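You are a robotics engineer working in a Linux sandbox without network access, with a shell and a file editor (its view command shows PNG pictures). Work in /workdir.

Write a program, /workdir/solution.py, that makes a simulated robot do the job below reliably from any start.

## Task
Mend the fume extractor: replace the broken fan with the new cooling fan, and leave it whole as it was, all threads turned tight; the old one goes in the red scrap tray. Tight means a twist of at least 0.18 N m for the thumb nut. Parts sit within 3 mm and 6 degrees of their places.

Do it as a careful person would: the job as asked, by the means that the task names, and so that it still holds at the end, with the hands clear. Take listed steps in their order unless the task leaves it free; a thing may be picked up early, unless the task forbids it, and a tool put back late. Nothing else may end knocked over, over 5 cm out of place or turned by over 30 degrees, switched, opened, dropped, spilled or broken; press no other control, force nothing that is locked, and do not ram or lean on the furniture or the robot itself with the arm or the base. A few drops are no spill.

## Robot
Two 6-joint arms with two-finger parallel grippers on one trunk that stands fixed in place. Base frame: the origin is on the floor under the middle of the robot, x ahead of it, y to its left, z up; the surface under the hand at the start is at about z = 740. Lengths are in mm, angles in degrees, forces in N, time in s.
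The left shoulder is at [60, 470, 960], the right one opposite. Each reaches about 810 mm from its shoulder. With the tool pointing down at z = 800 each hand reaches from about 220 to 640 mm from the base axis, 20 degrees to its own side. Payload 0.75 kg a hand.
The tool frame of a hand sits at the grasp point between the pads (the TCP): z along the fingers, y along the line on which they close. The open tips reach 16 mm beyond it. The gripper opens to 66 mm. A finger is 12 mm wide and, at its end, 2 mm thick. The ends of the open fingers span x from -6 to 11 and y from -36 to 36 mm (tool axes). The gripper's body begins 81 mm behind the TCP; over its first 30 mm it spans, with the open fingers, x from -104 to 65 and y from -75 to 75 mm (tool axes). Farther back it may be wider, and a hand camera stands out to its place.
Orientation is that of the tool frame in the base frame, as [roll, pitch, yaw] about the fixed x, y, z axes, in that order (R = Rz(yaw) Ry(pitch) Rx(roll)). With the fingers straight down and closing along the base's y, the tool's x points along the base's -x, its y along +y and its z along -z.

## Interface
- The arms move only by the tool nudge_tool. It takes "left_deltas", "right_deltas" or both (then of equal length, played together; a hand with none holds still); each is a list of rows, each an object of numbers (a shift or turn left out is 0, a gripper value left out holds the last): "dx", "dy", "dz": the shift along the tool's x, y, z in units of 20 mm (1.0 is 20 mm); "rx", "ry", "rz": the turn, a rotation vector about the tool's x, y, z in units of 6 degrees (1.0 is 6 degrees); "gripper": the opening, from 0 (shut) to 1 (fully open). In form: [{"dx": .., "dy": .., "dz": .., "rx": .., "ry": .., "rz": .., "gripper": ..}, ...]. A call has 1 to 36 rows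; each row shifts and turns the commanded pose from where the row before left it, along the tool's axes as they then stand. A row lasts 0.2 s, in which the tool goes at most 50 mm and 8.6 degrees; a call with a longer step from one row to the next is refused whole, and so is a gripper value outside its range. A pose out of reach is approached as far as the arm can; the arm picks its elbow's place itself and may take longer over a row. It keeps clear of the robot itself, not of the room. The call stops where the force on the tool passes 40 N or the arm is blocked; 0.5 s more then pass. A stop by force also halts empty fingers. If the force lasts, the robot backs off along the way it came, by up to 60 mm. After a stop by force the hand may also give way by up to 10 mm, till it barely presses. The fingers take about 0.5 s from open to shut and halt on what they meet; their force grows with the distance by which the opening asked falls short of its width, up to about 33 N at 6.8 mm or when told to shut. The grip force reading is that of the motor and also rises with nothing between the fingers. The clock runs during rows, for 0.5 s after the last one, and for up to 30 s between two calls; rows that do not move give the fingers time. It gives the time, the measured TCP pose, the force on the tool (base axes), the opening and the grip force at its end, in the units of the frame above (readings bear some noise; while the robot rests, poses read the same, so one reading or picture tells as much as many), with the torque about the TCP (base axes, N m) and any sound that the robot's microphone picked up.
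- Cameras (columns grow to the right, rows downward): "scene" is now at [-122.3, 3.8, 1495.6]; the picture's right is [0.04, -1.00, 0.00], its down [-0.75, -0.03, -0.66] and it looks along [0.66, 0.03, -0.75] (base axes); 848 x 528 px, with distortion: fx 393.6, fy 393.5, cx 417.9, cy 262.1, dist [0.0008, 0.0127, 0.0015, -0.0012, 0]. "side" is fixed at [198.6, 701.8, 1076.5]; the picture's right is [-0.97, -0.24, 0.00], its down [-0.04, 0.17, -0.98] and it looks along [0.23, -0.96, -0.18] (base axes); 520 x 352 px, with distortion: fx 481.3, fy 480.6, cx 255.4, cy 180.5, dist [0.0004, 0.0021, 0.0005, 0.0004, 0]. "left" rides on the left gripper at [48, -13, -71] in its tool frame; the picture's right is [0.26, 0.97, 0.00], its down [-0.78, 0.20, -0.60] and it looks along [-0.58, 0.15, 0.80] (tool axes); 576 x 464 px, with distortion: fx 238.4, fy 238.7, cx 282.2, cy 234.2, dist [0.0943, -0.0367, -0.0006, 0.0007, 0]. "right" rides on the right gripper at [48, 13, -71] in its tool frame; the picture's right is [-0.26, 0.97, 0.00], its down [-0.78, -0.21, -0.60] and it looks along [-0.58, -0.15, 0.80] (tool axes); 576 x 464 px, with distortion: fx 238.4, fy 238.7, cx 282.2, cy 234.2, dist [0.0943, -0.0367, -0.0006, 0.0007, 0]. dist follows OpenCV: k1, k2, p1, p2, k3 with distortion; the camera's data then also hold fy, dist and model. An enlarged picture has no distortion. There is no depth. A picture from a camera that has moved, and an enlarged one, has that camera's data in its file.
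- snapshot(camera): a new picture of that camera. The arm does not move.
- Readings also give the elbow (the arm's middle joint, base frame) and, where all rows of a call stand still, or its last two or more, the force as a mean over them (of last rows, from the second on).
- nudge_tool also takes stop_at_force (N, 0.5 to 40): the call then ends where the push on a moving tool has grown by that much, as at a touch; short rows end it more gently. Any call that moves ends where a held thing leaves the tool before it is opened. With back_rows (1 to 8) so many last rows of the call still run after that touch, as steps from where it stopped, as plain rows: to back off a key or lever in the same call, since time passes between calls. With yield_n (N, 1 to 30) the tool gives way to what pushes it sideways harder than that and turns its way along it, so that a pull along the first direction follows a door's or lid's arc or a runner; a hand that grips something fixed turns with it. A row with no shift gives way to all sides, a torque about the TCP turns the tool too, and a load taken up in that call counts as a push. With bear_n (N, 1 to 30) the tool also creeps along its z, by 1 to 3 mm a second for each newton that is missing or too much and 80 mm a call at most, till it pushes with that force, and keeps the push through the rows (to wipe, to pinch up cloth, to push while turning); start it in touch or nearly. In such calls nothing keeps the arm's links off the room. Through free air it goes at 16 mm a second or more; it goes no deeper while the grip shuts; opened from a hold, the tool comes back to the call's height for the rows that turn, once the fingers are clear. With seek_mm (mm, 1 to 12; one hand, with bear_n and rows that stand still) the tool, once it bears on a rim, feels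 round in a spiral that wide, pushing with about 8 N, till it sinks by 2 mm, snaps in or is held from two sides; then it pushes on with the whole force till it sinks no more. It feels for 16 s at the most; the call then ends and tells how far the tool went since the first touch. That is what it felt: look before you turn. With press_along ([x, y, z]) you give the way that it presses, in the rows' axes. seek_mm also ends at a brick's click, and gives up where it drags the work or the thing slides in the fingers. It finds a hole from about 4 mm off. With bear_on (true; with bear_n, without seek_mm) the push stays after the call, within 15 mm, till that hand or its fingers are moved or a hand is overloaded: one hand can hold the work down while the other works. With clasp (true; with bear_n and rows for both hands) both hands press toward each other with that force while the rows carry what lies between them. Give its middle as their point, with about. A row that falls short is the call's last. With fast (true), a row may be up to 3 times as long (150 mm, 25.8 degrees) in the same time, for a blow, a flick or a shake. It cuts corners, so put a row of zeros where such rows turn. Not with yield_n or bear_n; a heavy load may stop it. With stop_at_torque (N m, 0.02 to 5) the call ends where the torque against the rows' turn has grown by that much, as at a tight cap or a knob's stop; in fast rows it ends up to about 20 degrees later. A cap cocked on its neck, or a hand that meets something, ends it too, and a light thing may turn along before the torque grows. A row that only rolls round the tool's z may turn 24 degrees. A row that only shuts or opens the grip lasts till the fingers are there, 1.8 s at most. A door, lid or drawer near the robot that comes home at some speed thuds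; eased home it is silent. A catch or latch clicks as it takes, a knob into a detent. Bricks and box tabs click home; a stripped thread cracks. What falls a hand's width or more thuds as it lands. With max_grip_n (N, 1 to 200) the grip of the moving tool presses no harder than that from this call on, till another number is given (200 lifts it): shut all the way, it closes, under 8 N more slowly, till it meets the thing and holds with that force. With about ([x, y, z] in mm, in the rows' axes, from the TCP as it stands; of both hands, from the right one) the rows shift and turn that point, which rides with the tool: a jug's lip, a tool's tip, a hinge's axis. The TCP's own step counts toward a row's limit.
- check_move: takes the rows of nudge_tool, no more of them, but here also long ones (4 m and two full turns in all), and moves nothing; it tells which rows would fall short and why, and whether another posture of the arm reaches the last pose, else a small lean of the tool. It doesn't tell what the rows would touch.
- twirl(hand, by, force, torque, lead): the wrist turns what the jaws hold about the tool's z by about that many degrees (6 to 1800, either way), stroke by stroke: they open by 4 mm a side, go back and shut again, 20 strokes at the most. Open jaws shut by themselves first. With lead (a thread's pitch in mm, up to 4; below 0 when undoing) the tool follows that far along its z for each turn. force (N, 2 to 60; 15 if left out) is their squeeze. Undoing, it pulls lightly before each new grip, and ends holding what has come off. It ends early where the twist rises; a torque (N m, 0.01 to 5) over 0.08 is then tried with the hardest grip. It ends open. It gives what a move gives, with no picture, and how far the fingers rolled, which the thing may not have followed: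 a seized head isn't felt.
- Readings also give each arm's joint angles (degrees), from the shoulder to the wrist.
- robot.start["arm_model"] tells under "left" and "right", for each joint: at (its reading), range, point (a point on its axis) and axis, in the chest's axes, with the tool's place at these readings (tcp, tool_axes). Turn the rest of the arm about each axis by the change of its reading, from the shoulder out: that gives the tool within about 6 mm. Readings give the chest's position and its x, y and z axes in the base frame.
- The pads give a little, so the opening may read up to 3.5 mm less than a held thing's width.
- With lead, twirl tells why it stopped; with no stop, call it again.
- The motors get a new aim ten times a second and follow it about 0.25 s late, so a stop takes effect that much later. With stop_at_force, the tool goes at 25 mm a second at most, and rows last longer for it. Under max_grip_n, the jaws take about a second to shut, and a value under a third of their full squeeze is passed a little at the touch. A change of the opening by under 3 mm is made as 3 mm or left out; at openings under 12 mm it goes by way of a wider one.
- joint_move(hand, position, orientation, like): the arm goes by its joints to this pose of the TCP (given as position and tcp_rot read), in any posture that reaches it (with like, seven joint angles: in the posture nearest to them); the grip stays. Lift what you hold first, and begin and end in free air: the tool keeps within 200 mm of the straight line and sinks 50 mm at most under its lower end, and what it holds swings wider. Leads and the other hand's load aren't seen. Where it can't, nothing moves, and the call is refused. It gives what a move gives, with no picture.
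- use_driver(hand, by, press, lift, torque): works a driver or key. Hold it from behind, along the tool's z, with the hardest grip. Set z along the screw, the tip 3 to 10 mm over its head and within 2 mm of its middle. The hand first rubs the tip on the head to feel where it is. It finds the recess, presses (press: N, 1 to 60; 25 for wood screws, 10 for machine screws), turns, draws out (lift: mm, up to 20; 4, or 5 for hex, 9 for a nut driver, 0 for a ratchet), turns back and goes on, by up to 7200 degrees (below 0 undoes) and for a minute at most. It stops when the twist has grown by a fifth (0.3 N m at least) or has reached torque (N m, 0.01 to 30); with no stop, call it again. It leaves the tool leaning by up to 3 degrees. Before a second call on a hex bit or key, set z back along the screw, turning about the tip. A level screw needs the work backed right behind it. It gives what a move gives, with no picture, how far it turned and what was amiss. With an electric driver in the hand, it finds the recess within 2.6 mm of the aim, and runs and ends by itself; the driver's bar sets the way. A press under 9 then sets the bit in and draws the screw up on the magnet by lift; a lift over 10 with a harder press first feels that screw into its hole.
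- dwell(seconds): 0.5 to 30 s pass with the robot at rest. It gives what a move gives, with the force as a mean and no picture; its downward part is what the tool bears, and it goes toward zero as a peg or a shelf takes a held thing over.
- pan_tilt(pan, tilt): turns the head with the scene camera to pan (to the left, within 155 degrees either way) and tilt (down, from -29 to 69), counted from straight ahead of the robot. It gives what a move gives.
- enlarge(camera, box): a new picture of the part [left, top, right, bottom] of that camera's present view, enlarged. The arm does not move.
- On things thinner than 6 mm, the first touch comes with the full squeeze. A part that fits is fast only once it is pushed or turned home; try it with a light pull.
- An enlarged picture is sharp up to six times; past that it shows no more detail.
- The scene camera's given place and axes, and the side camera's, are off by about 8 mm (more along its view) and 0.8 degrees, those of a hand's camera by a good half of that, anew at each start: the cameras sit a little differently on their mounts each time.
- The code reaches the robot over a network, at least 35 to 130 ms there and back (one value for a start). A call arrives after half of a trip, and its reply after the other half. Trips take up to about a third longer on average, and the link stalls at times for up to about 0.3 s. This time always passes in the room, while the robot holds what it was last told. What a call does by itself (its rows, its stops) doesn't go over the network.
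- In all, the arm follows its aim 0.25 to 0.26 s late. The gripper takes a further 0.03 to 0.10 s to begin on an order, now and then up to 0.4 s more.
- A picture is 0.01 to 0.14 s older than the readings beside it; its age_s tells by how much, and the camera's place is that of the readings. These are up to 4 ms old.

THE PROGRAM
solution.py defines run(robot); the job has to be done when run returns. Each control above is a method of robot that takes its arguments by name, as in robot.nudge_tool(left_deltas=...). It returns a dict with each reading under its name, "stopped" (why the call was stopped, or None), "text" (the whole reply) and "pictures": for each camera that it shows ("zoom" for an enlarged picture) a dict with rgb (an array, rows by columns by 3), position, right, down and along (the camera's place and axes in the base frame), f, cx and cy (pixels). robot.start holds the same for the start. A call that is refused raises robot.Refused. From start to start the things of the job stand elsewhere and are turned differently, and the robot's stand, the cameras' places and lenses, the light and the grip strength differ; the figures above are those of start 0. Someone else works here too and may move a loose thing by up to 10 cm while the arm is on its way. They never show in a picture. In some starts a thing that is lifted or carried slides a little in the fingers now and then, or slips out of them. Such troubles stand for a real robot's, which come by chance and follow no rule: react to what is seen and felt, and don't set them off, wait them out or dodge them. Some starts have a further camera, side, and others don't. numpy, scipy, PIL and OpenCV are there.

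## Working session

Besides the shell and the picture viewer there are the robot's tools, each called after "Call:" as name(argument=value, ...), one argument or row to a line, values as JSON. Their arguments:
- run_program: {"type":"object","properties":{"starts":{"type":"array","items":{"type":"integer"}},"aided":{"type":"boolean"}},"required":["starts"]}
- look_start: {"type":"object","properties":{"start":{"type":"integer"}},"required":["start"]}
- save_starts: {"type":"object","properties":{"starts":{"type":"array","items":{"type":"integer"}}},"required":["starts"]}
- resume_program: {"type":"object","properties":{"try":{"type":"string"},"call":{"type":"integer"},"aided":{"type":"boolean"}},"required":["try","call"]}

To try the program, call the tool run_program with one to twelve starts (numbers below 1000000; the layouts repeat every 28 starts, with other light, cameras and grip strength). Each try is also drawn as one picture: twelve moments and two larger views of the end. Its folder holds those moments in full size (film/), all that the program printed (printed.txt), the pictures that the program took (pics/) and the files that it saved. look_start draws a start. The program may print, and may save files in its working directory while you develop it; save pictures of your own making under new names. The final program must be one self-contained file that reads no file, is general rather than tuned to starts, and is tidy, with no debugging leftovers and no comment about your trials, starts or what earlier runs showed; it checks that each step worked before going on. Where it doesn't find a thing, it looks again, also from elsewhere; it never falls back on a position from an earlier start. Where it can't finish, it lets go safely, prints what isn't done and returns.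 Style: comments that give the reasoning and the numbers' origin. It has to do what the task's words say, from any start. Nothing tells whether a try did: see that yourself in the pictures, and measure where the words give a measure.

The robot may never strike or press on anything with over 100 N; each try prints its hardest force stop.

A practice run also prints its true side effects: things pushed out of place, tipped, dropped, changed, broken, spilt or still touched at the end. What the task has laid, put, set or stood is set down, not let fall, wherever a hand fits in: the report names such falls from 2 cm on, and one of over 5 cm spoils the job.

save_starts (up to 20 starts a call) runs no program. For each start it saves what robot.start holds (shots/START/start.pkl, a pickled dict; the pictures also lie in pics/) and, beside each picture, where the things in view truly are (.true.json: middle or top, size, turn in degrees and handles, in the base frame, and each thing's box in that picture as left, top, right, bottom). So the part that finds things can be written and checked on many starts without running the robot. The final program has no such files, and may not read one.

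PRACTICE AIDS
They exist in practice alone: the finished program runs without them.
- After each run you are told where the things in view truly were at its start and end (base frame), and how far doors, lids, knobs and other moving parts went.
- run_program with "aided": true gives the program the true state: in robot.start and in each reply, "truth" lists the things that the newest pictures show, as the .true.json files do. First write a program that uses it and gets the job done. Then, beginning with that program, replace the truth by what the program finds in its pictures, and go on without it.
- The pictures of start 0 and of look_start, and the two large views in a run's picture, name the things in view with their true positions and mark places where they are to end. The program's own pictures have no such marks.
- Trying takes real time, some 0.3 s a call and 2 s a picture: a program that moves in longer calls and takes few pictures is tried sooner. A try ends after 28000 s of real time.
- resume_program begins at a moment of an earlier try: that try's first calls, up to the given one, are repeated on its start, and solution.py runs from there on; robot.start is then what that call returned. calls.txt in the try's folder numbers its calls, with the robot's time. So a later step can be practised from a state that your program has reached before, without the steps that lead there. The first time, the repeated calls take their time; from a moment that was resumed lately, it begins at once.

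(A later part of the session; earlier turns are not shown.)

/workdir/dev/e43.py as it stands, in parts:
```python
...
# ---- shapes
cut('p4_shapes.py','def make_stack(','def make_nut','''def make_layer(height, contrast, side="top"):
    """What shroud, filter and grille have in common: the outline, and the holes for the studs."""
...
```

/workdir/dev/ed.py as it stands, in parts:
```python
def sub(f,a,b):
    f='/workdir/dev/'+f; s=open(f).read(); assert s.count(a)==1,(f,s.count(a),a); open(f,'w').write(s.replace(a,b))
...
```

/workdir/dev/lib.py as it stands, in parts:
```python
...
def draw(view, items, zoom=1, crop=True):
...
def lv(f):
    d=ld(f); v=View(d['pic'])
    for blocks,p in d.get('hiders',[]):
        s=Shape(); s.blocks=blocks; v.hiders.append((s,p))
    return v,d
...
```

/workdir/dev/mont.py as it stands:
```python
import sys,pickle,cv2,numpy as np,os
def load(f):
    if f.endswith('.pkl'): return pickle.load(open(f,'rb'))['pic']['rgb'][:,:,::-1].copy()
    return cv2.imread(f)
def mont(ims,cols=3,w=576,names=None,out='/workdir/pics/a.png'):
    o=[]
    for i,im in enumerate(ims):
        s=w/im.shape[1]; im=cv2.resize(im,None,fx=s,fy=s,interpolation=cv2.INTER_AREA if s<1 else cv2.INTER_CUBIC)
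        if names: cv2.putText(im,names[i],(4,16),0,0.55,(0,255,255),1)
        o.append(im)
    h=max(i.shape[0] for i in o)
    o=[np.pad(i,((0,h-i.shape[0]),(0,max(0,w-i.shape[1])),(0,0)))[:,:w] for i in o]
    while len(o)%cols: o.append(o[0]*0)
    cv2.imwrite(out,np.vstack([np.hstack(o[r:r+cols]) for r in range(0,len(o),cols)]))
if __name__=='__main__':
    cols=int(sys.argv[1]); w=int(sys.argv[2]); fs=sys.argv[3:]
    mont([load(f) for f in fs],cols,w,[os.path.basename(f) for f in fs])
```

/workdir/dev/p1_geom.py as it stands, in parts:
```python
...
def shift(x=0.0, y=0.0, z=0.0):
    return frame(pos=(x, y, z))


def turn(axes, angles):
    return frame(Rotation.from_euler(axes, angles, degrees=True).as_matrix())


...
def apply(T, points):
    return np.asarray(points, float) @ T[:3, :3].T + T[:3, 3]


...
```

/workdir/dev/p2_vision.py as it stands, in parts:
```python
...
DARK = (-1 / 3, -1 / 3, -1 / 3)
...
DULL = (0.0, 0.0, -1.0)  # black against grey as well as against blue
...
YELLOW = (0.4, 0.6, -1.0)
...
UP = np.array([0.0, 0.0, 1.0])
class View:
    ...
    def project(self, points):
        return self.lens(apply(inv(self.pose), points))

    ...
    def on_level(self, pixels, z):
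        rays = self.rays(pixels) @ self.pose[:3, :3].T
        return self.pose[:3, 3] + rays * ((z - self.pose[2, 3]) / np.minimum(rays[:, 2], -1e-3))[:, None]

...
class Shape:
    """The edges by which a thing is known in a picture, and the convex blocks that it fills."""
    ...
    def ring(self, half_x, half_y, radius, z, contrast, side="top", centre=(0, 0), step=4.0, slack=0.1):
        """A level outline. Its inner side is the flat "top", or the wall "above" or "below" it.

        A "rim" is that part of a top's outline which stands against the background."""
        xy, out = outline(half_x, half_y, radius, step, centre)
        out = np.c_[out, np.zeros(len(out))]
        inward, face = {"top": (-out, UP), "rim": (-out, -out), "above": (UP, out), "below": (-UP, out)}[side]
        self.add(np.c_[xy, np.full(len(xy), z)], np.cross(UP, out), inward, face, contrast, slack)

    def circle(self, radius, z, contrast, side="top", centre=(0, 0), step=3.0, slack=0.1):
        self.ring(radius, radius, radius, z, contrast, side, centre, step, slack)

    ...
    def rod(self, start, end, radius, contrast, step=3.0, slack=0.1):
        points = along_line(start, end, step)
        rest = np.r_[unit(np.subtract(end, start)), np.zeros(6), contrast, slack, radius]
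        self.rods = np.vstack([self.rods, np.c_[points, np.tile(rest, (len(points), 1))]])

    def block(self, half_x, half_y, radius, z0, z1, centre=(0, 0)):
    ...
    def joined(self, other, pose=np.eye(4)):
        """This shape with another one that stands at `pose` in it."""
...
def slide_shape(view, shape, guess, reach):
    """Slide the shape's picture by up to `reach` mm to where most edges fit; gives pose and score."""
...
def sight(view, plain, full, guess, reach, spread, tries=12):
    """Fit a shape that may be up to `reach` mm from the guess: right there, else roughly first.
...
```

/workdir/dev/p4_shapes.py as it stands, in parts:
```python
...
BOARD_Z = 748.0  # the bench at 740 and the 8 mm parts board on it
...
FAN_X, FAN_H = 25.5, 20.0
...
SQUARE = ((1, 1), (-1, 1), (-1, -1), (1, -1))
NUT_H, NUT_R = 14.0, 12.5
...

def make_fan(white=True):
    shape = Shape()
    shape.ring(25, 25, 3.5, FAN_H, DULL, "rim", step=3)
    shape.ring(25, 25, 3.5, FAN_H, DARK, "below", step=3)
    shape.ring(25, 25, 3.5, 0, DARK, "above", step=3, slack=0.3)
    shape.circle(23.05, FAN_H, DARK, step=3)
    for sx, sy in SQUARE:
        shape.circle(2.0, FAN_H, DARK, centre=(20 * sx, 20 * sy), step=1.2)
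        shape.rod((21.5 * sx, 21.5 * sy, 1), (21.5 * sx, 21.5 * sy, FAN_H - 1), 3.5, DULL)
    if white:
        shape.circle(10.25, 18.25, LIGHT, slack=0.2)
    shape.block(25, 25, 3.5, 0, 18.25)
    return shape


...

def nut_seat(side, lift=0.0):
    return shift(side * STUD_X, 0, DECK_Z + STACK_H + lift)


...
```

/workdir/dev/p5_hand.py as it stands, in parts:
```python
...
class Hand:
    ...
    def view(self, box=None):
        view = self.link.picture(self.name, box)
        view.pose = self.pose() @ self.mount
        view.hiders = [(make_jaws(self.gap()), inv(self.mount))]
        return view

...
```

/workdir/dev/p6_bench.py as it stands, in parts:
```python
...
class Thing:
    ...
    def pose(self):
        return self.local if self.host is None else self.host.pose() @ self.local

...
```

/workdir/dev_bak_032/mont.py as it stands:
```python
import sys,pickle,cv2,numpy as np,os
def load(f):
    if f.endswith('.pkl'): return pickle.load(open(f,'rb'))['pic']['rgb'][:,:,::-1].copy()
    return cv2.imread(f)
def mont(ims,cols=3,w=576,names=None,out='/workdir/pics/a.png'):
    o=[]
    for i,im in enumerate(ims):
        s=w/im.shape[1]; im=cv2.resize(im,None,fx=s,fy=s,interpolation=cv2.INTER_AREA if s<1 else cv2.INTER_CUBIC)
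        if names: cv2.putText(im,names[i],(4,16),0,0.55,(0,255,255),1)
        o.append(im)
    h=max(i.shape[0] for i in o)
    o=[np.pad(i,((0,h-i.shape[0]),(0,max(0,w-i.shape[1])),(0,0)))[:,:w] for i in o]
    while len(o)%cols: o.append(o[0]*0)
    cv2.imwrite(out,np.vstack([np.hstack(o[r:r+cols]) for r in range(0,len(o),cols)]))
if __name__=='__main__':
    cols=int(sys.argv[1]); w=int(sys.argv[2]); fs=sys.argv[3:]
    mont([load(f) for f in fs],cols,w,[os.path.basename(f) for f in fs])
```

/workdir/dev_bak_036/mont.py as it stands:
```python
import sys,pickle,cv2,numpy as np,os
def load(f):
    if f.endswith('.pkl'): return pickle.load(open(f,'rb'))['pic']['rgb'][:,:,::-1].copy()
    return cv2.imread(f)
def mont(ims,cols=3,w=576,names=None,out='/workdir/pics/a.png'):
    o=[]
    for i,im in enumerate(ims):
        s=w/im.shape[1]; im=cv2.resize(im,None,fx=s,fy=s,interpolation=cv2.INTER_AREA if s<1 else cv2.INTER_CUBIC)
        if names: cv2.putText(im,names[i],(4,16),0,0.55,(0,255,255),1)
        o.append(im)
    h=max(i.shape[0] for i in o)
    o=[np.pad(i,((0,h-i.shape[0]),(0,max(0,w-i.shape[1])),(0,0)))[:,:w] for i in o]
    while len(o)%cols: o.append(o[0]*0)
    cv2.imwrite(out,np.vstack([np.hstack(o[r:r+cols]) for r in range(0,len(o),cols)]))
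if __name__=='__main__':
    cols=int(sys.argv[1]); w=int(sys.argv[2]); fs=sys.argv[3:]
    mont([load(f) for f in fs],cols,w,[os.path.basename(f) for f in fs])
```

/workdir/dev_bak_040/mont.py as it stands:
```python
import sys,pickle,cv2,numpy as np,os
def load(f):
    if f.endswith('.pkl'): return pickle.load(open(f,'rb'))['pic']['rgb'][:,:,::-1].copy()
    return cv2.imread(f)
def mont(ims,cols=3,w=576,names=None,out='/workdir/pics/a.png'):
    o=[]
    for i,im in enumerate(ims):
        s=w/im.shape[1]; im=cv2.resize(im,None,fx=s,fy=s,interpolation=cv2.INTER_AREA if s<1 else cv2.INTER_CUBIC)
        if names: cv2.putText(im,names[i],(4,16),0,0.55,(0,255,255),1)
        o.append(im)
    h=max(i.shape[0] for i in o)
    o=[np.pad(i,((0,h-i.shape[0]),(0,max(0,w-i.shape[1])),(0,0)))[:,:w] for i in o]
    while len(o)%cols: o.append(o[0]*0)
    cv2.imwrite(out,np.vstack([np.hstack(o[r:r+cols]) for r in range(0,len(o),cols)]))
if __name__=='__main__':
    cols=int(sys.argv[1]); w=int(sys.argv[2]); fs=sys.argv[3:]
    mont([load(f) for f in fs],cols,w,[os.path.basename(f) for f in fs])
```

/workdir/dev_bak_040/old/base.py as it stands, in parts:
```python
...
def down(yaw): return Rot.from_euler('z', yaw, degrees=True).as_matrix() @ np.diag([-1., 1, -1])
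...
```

```bash
cd /workdir/runs; for d in 036* 037* 039* 040* 041*; do awk -v d=$d '/^\[[0-9]+ [0-9]+\] (grasp|lift|spin_on|tighten|set_down|land|release|STEP)/{last=$0; if($3=="grasp")g=$0; if($3=="lift")l=$2} /left the tool/{ if (last !~ /spin_on|tighten/) print d, "|", g, "| lift@", l, "|", substr(last,1,22), "|", $1,$2,$4, $5,$6,$7,$8, substr($0,index($0,"stopped"),20)}' $d/log.txt; done; ls -d 036* 037* 039* 040* 041* | sed 's/.*start//' | sort -n | uniq | tr '\n' ' '; echo; grep -h 'load \[' 04[01]*/log.txt | awk '{print $NF}' | sort -n | uniq -c | tail -20
```

```text
039_start18 | [459 682] grasp right thumb nut | lift@ 702] | [469 702] lift right | [472 706] 14 [ 462.9 -109.1 891.2] stopped in row 6 (ri
039_start19 | [470 688] grasp right thumb nut | lift@ 704] | [478 704] lift right | [481 709] 14 [ 382.6 -112.9 904.8] stopped in row 9 (ri
039_start23 | [328 525] grasp left thumb nut | lift@ 542] | [338 542] lift left | [339 544] 5 [471.6 115.7 789.6] F stopped in row 5 (le
041_start19 | [207 386] grasp left cover | lift@ 401] | [215 401] lift left | [218 405] 19 [455.5 111.3 851.3] F stopped in row 5 (le
041_start19 | [207 386] grasp left cover | lift@ 401] | [215 401] lift left | <run_path>.Trouble: the hand was stopped: stopped in stopped: stopped in 
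041_start33 | [18 28] grasp right extractor | lift@ 263] | [114 265] set_down lef | [116 272] 8 [420. 140.7 796.3] F stopped in row 8 (le
041_start33 | [18 28] grasp right extractor | lift@ 263] | [114 265] set_down lef | <run_path>.Trouble: the hand was stopped: stopped in stopped: stopped in 
041_start37 | [18 28] grasp right extractor | lift@ 152] | [66 154] set_down righ | [67 160] 32 [372.3 -88.2 900.4] F stopped in row 19 (r
041_start37 | [18 28] grasp right extractor | lift@ 152] | [66 154] set_down righ | <run_path>.Trouble: the hand was stopped: stopped in stopped: stopped in 
041_start70 | [18 27] grasp left extractor | lift@ 264] | [122 266] set_down lef | [124 271] 8 [542.3 254.5 836.3] F stopped in row 4 (le
041_start70 | [18 27] grasp left extractor | lift@ 264] | [122 266] set_down lef | <run_path>.Trouble: the hand was stopped: stopped in stopped: stopped in 
0 1 2 3 4 5 6 7 8 9 10 11 13 14 15 16 17 18 19 20 21 22 23 24 25 26 27 28 29 30 31 32 33 34 35 36 37 38 42 49 70 
    153 0
    190 1
     96 2
     21 3
      7 4
      2 5
      2 6
      2 7
     66 8
      4 15
      9 16
     26 23
      1 28
     11 30
      1 35
      7 36
```

```bash
cd /workdir/runs; sed -n 436,470p 041_start19/log.txt | cut -c1-200 | grep -v '^ ' | head -30; ls 041_start19/pics | awk -F_ '$1>215 && $1<245' | tr '\n' ' '; cat /workdir/dev/pic.py
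```

```text
[217 403]    load [ 1.2 -0.2 20.3] tilt 0
[217 403]    T shroud[459,120,771]/-90/0 filter[459,120,789]/-90/0 grille[460,120,801]/-90/0
[218 405]   l 19  [455.5 111.3 851.3] F [ 0.6  0.3 -0.4] Tz -0.01 gap 0.0  ['stopped in row 5 (left hand): the held thing left the tool']
[219 406] Traceback (most recent call last):
<run_path>.Trouble: the left hand was stopped: stopped in row 5 (left hand): the held thing left the tool; the commanded pose is now the measured one

[219 406] stand_back
[220 407]   l 2 [38] [455.3 112.2 851.7] F [ 2.6 -2.6 -0.1] Tz 0.01 gap 38.1  
[221 411]   l 17  [304.5 416.5 982.8] F [ 4.7 -0.5 -0.2] Tz -0.01 gap 38.1  
[221 411] survey
[222 411]    fit survey extractor 0.74 428 [-0.8  2.3 -1.3 -0.9 -0.2 -0.7]
[222 411]    fit survey scrap tray 0.63 175 [10.7  1.6 -3.   0.5  0.8  0.2]
[222 411]    fit survey cover 0.67 322 [-2.2  1.7  3.4  1.6  1.4 -1.9]
[222 411]    fit survey thumb nut 0.89 59 [-4.8  4.7 -0.1  0.2 -0.  -0. ]
[222 411]    fit survey thumb nut 0.89 59 [-4.5  4.6 -3.8 -0.1  0.1  0.3]
[222 411]    choose cover ('left', 'lean 0', [array([466.5, 116.4, 748. ,  88.7]), array([330.4, -25.9, 788. ,  69.3])])
[222 411] grasp left cover
[223 417]   l 14 [66] [452.5 108.5 905. ] F [-3.9  3.1  0.6] Tz -0.03 gap 65.9  
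[224 418]   l 5  [453.1 108.2 858.6] F [ 0.8 -0.8  2.7] Tz 0.01 gap 65.9  
[225 418]    fit look cover 0.50 170 [ 4.5 -7.2 -0.1 -0.6  0.  -2.9]
[225 418] Traceback (most recent call last):
217_right.json 217_right.png 219_right.json 219_right.png 221_right.json 221_right.png 223_right.json 223_right.png 225_right.json 225_right.png 227_right.json 227_right.png 236_right.json 236_right.png 240_right.json 240_right.png # pic.py cols width run:call ...  -> montage of the pictures taken at these calls
import sys,glob,re
from mont import *
ims=[];names=[]
for a in sys.argv[3:]:
    run,call=a.split(':'); k=0; found=None
    for l in open('/workdir/runs/%s/calls.txt'%run):
        w=l.split()
        if len(w)>3 and w[3] in('snapshot','enlarge'):
            k+=1
            if int(w[0])>=int(call): found=k; break
    f=[x for x in sorted(glob.glob('/workdir/runs/%s/pics/*.png'%run),key=lambda x:int(x.split('/')[-1].split('_')[0])) if '/000_' not in x][found-1]
    ims.append(load(f)); names.append(a+' '+f.split('/')[-1])
mont(ims,int(sys.argv[1]),int(sys.argv[2]),names)
```

```bash
cd /workdir/dev; python3 pic.py 3 620 041_start19:222 041_start19:225 041_start19:229 041_start37:71 041_start37:75 041_start37:80
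```

```text
(no output)
```

View /workdir/pics/a.png

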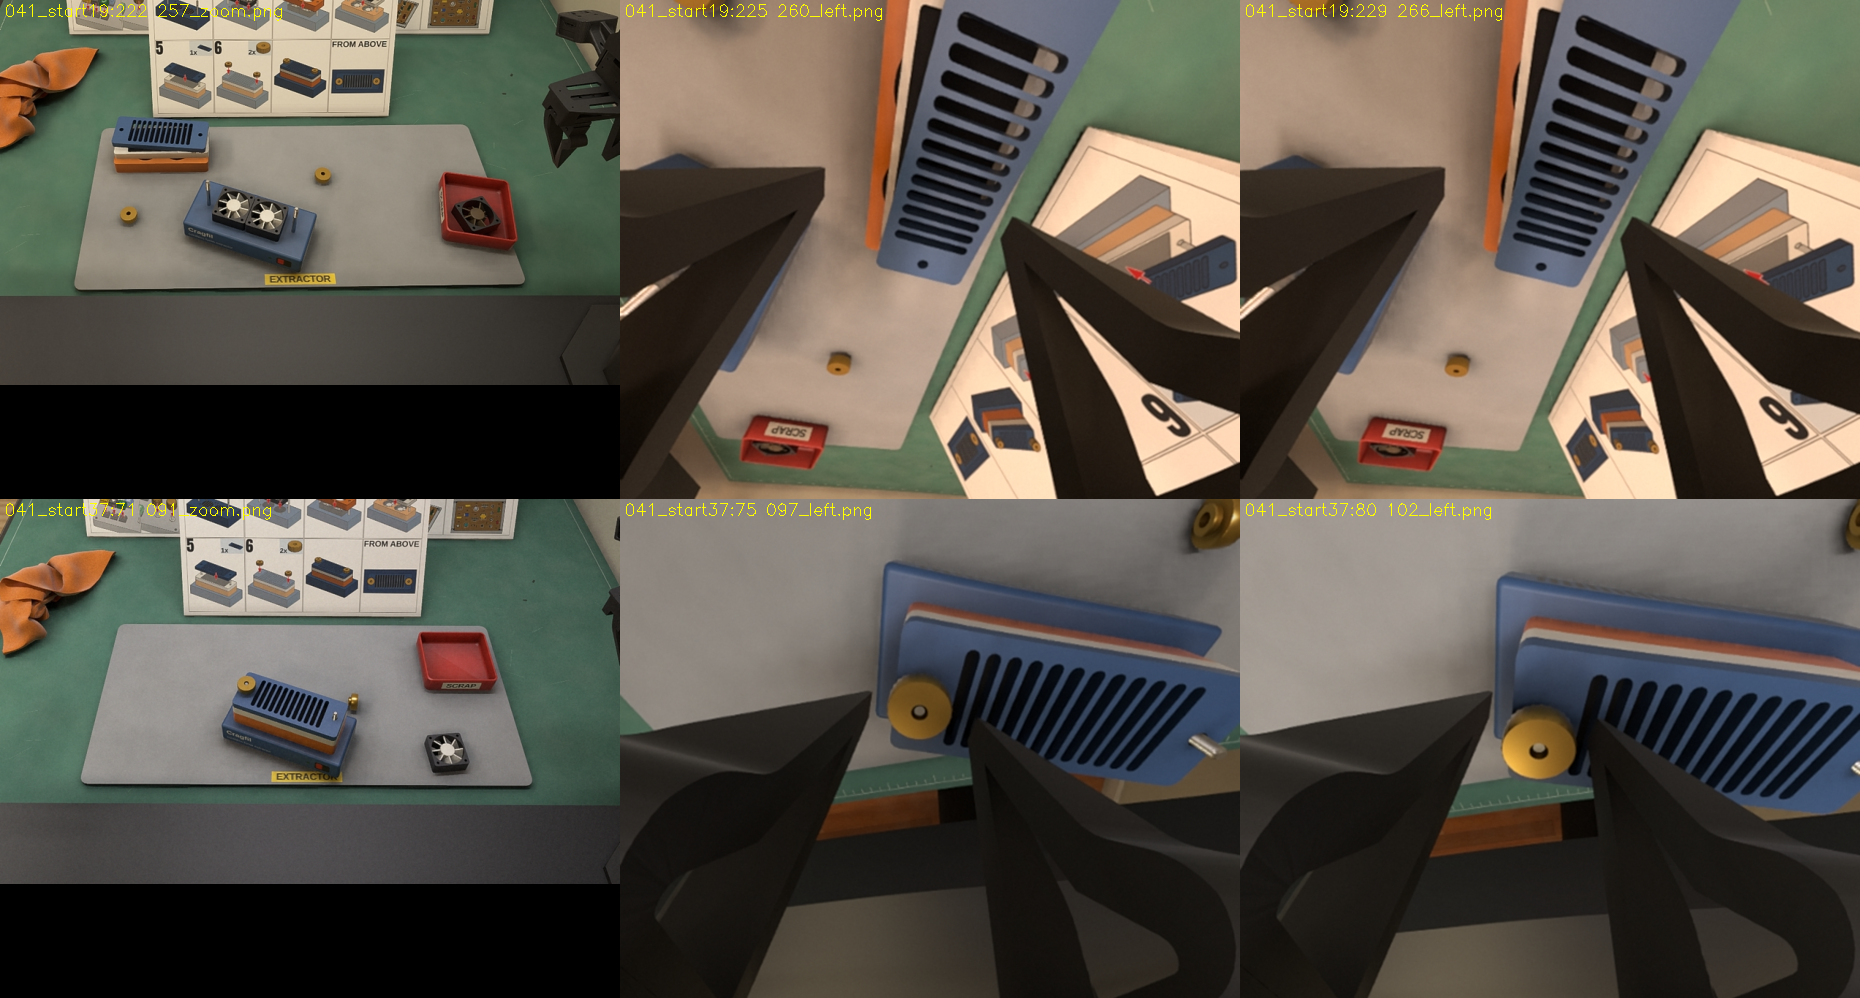

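```bash
cd /workdir/dev; cp -r /workdir/dev /workdir/dev_bak_044; cat ed.py; cat > e45.py <<'E'
from ed import *
sub('p2_vision.py','''        A "rim" is that part of a top's outline which stands against the background."""''',
'''        Only where they stand against the background, a top's outline is a "rim" and a wall's lower end a "foot"."""''')
sub('p2_vision.py','''        inward, face = {"top": (-out, UP), "rim": (-out, -out), "above": (UP, out), "below": (-UP, out)}[side]''',
'''        inward, face = {"top": (-out, UP), "rim": (-out, -out), "above": (UP, out), "below": (-UP, out),
                        "foot": (UP, UP + 0.17 * out)}[side]''')
sub('p4_shapes.py','''def make_fan(white=True):''','''def make_tumbled_nut():
    """As it looks from any side: a 10 mm disc, with a 4 mm boss under it. The lower half is drawn upside down."""
    upper, lower = Shape(), Shape()
    for half, foot in ((upper, 4), (lower, 0)):
        half.circle(NUT_R, foot + 10, YELLOW, step=2)
        half.circle(NUT_R, foot, YELLOW, "foot", step=2, slack=0.25)
        half.circle(3.3, NUT_H, DARK, step=1.0)
    upper.rod((0, 0, 4), (0, 0, NUT_H), NUT_R, YELLOW, 2, 0.25)
    upper.block(NUT_R - 0.2, NUT_R - 0.2, NUT_R - 0.2, 4, NUT_H)
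    lower.block(6.8, 6.8, 6.8, 10, NUT_H)
    return upper.joined(lower, turned_over(NUT_H))


def make_tumbled_fan():
    """Its frame alone, which is alike on both faces."""
    half = Shape()
    half.ring(25, 25, 3.5, FAN_H, DULL, "rim", step=3, slack=0.2)
    half.ring(25, 25, 3.5, 0, DULL, "foot", step=3, slack=0.3)
    half.circle(23.05, FAN_H, DARK, step=5)
    for sx, sy in SQUARE:
        half.circle(2.0, FAN_H, DARK, centre=(20 * sx, 20 * sy), step=1.2)
        half.rod((21.5 * sx, 21.5 * sy, FAN_H / 2), (21.5 * sx, 21.5 * sy, FAN_H - 1), 3.5, DULL)
    half.block(25, 25, 3.5, 0, FAN_H)
    return half.joined(half, turned_over(FAN_H))


def make_fan(white=True):''')
sub('p4_shapes.py','''def nut_seat(''','''def turned_over(height):
    return shift(z=height) @ turn("x", 180)


def nut_seat(''')
E
python3 e45.py; cat > t26.py <<'E'
from lib import *
import time
R='/workdir/runs/044_start31/'
TN,TF=make_tumbled_nut(),make_tumbled_fan()
def recognise(view, shape, period, height, half, middle, tips):
    to_middle=shift(z=-height/2)
    ways=[turn('ZYZ',[yaw,tip,spin]) for tip in tips for yaw in range(0,360 if tip%180 else period or 1,15 if period else 30) for spin in {0,period/2*bool(tip%180)}]
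    tries=[slide_shape(view,shape,shift(*view.on_level(view.project(middle),BOARD_Z+z)[0])@way@to_middle,half+5) for z in (12,40,68,96) for way in ways]
    spread=[15,15,15,20,20,20 if period else 0]
    fits=[sight(view,shape,shape,guess,10,spread,tries=2) for guess,_ in sorted(tries,key=lambda f:-f[1])[:16]]
    return sorted(fits,key=lambda f:-f.share),len(tries)
ims=[];names=[]
for n in sys.argv[1:]:
    v,d=lv(R+n+'.pkl'); nut=n.startswith('nut'); t=time.time()
    fits,k=recognise(v,TN if nut else TF,0 if nut else 90,14 if nut else 20,12.5 if nut else 25,d['guess'][:3,3]+[3,3,10],range(0,181,30) if nut else range(0,91,30))
    tip=lambda f:np.degrees(np.arccos(f.pose[2,2]))
    print(n,k,'%.1fs'%(time.time()-t),' | '.join('%.2f %d t%.0f z%.0f'%(f.share,f.count,tip(f),apply(f.pose,[0,0,7 if nut else 10])[2]) for f in [fits[i] for i in (0,1,2,4,7,11)]))
    ims.append(draw(v,[(TN if nut else TF,fits[0].pose)],2)); names.append(n)
mont(ims,5,340,names)
E
python3 t26.py nut0 nut10 nut11 nut20 nut21 new0 new10 new11 new20 new21 old0 old10 old11 old20 old21
```

```text
def sub(f,a,b):
    f='/workdir/dev/'+f; s=open(f).read(); assert s.count(a)==1,(f,s.count(a),a); open(f,'w').write(s.replace(a,b))
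def cut(f,a,b,new):
    f='/workdir/dev/'+f; s=open(f).read(); i=s.index(a); j=s.index(b,i) if b else len(s); open(f,'w').write(s[:i]+new+s[j:])
nut0 248 1.7s 0.85 76 t4 z754 | 0.84 75 t4 z754 | 0.82 74 t1 z756 | 0.77 59 t166 z761 | 0.74 57 t166 z761 | 0.63 47 t16 z757
nut10 248 1.6s 0.94 29 t88 z762 | 0.94 29 t92 z763 | 0.76 34 t93 z766 | 0.58 18 t90 z812 | 0.42 13 t90 z844 | 0.36 33 t121 z766
nut11 248 1.7s 0.82 75 t90 z761 | 0.82 75 t90 z762 | 0.81 75 t90 z761 | 0.63 59 t37 z758 | 0.57 50 t141 z762 | 0.41 33 t35 z758
nut20 248 1.7s 0.80 74 t179 z753 | 0.68 63 t12 z746 | 0.68 63 t12 z746 | 0.67 62 t11 z746 | 0.55 51 t68 z748 | 0.51 40 t150 z766
nut21 248 1.6s 0.79 73 t179 z754 | 0.79 73 t179 z755 | 0.67 62 t19 z750 | 0.66 61 t11 z747 | 0.58 53 t35 z757 | 0.54 50 t123 z756
new0 600 3.1s 0.90 128 t0 z758 | 0.72 71 t70 z748 | 0.50 20 t46 z845 | 0.48 12 t57 z857 | 0.45 18 t27 z841 | 0.31 13 t51 z834
new10 600 3.5s 0.95 74 t90 z776 | 0.95 74 t90 z776 | 0.95 74 t90 z776 | 0.95 74 t90 z776 | 0.94 85 t90 z772 | 0.54 52 t92 z818
new11 600 3.3s 0.85 107 t90 z773 | 0.85 107 t90 z773 | 0.85 107 t90 z773 | 0.85 107 t90 z773 | 0.82 41 t67 z763 | 0.50 31 t58 z765
new20 600 3.7s 0.95 144 t0 z758 | 0.95 144 t0 z758 | 0.95 144 t0 z758 | 0.95 144 t0 z758 | 0.42 64 t24 z764 | 0.39 55 t35 z776
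new21 600 3.5s 0.95 145 t0 z758 | 0.95 145 t0 z758 | 0.53 83 t19 z763 | 0.48 47 t62 z763 | 0.46 39 t62 z787 | 0.41 63 t44 z758
old0 600 2.9s 0.97 135 t0 z758 | 0.97 135 t0 z758 | 0.97 135 t0 z758 | 0.69 42 t96 z809 | 0.42 34 t76 z811 | 0.33 7 t77 z840
old10 600 3.2s 1.00 77 t90 z773 | 1.00 77 t90 z773 | 1.00 77 t90 z773 | 0.95 73 t90 z776 | 0.88 68 t89 z780 | 0.63 57 t88 z793
old11 600 3.1s 0.91 146 t90 z773 | 0.91 146 t90 z773 | 0.91 145 t90 z773 | 0.91 145 t90 z773 | 0.68 61 t65 z778 | 0.57 47 t66 z750
old20 600 3.4s 0.99 150 t0 z759 | 0.99 150 t0 z759 | 0.99 150 t0 z759 | 0.99 150 t0 z759 | 0.51 78 t20 z758 | 0.41 63 t25 z771
old21 600 3.3s 0.96 153 t0 z758 | 0.96 153 t0 z758 | 0.59 84 t12 z756 | 0.49 61 t16 z760 | 0.46 74 t22 z776 | 0.39 63 t53 z757
```

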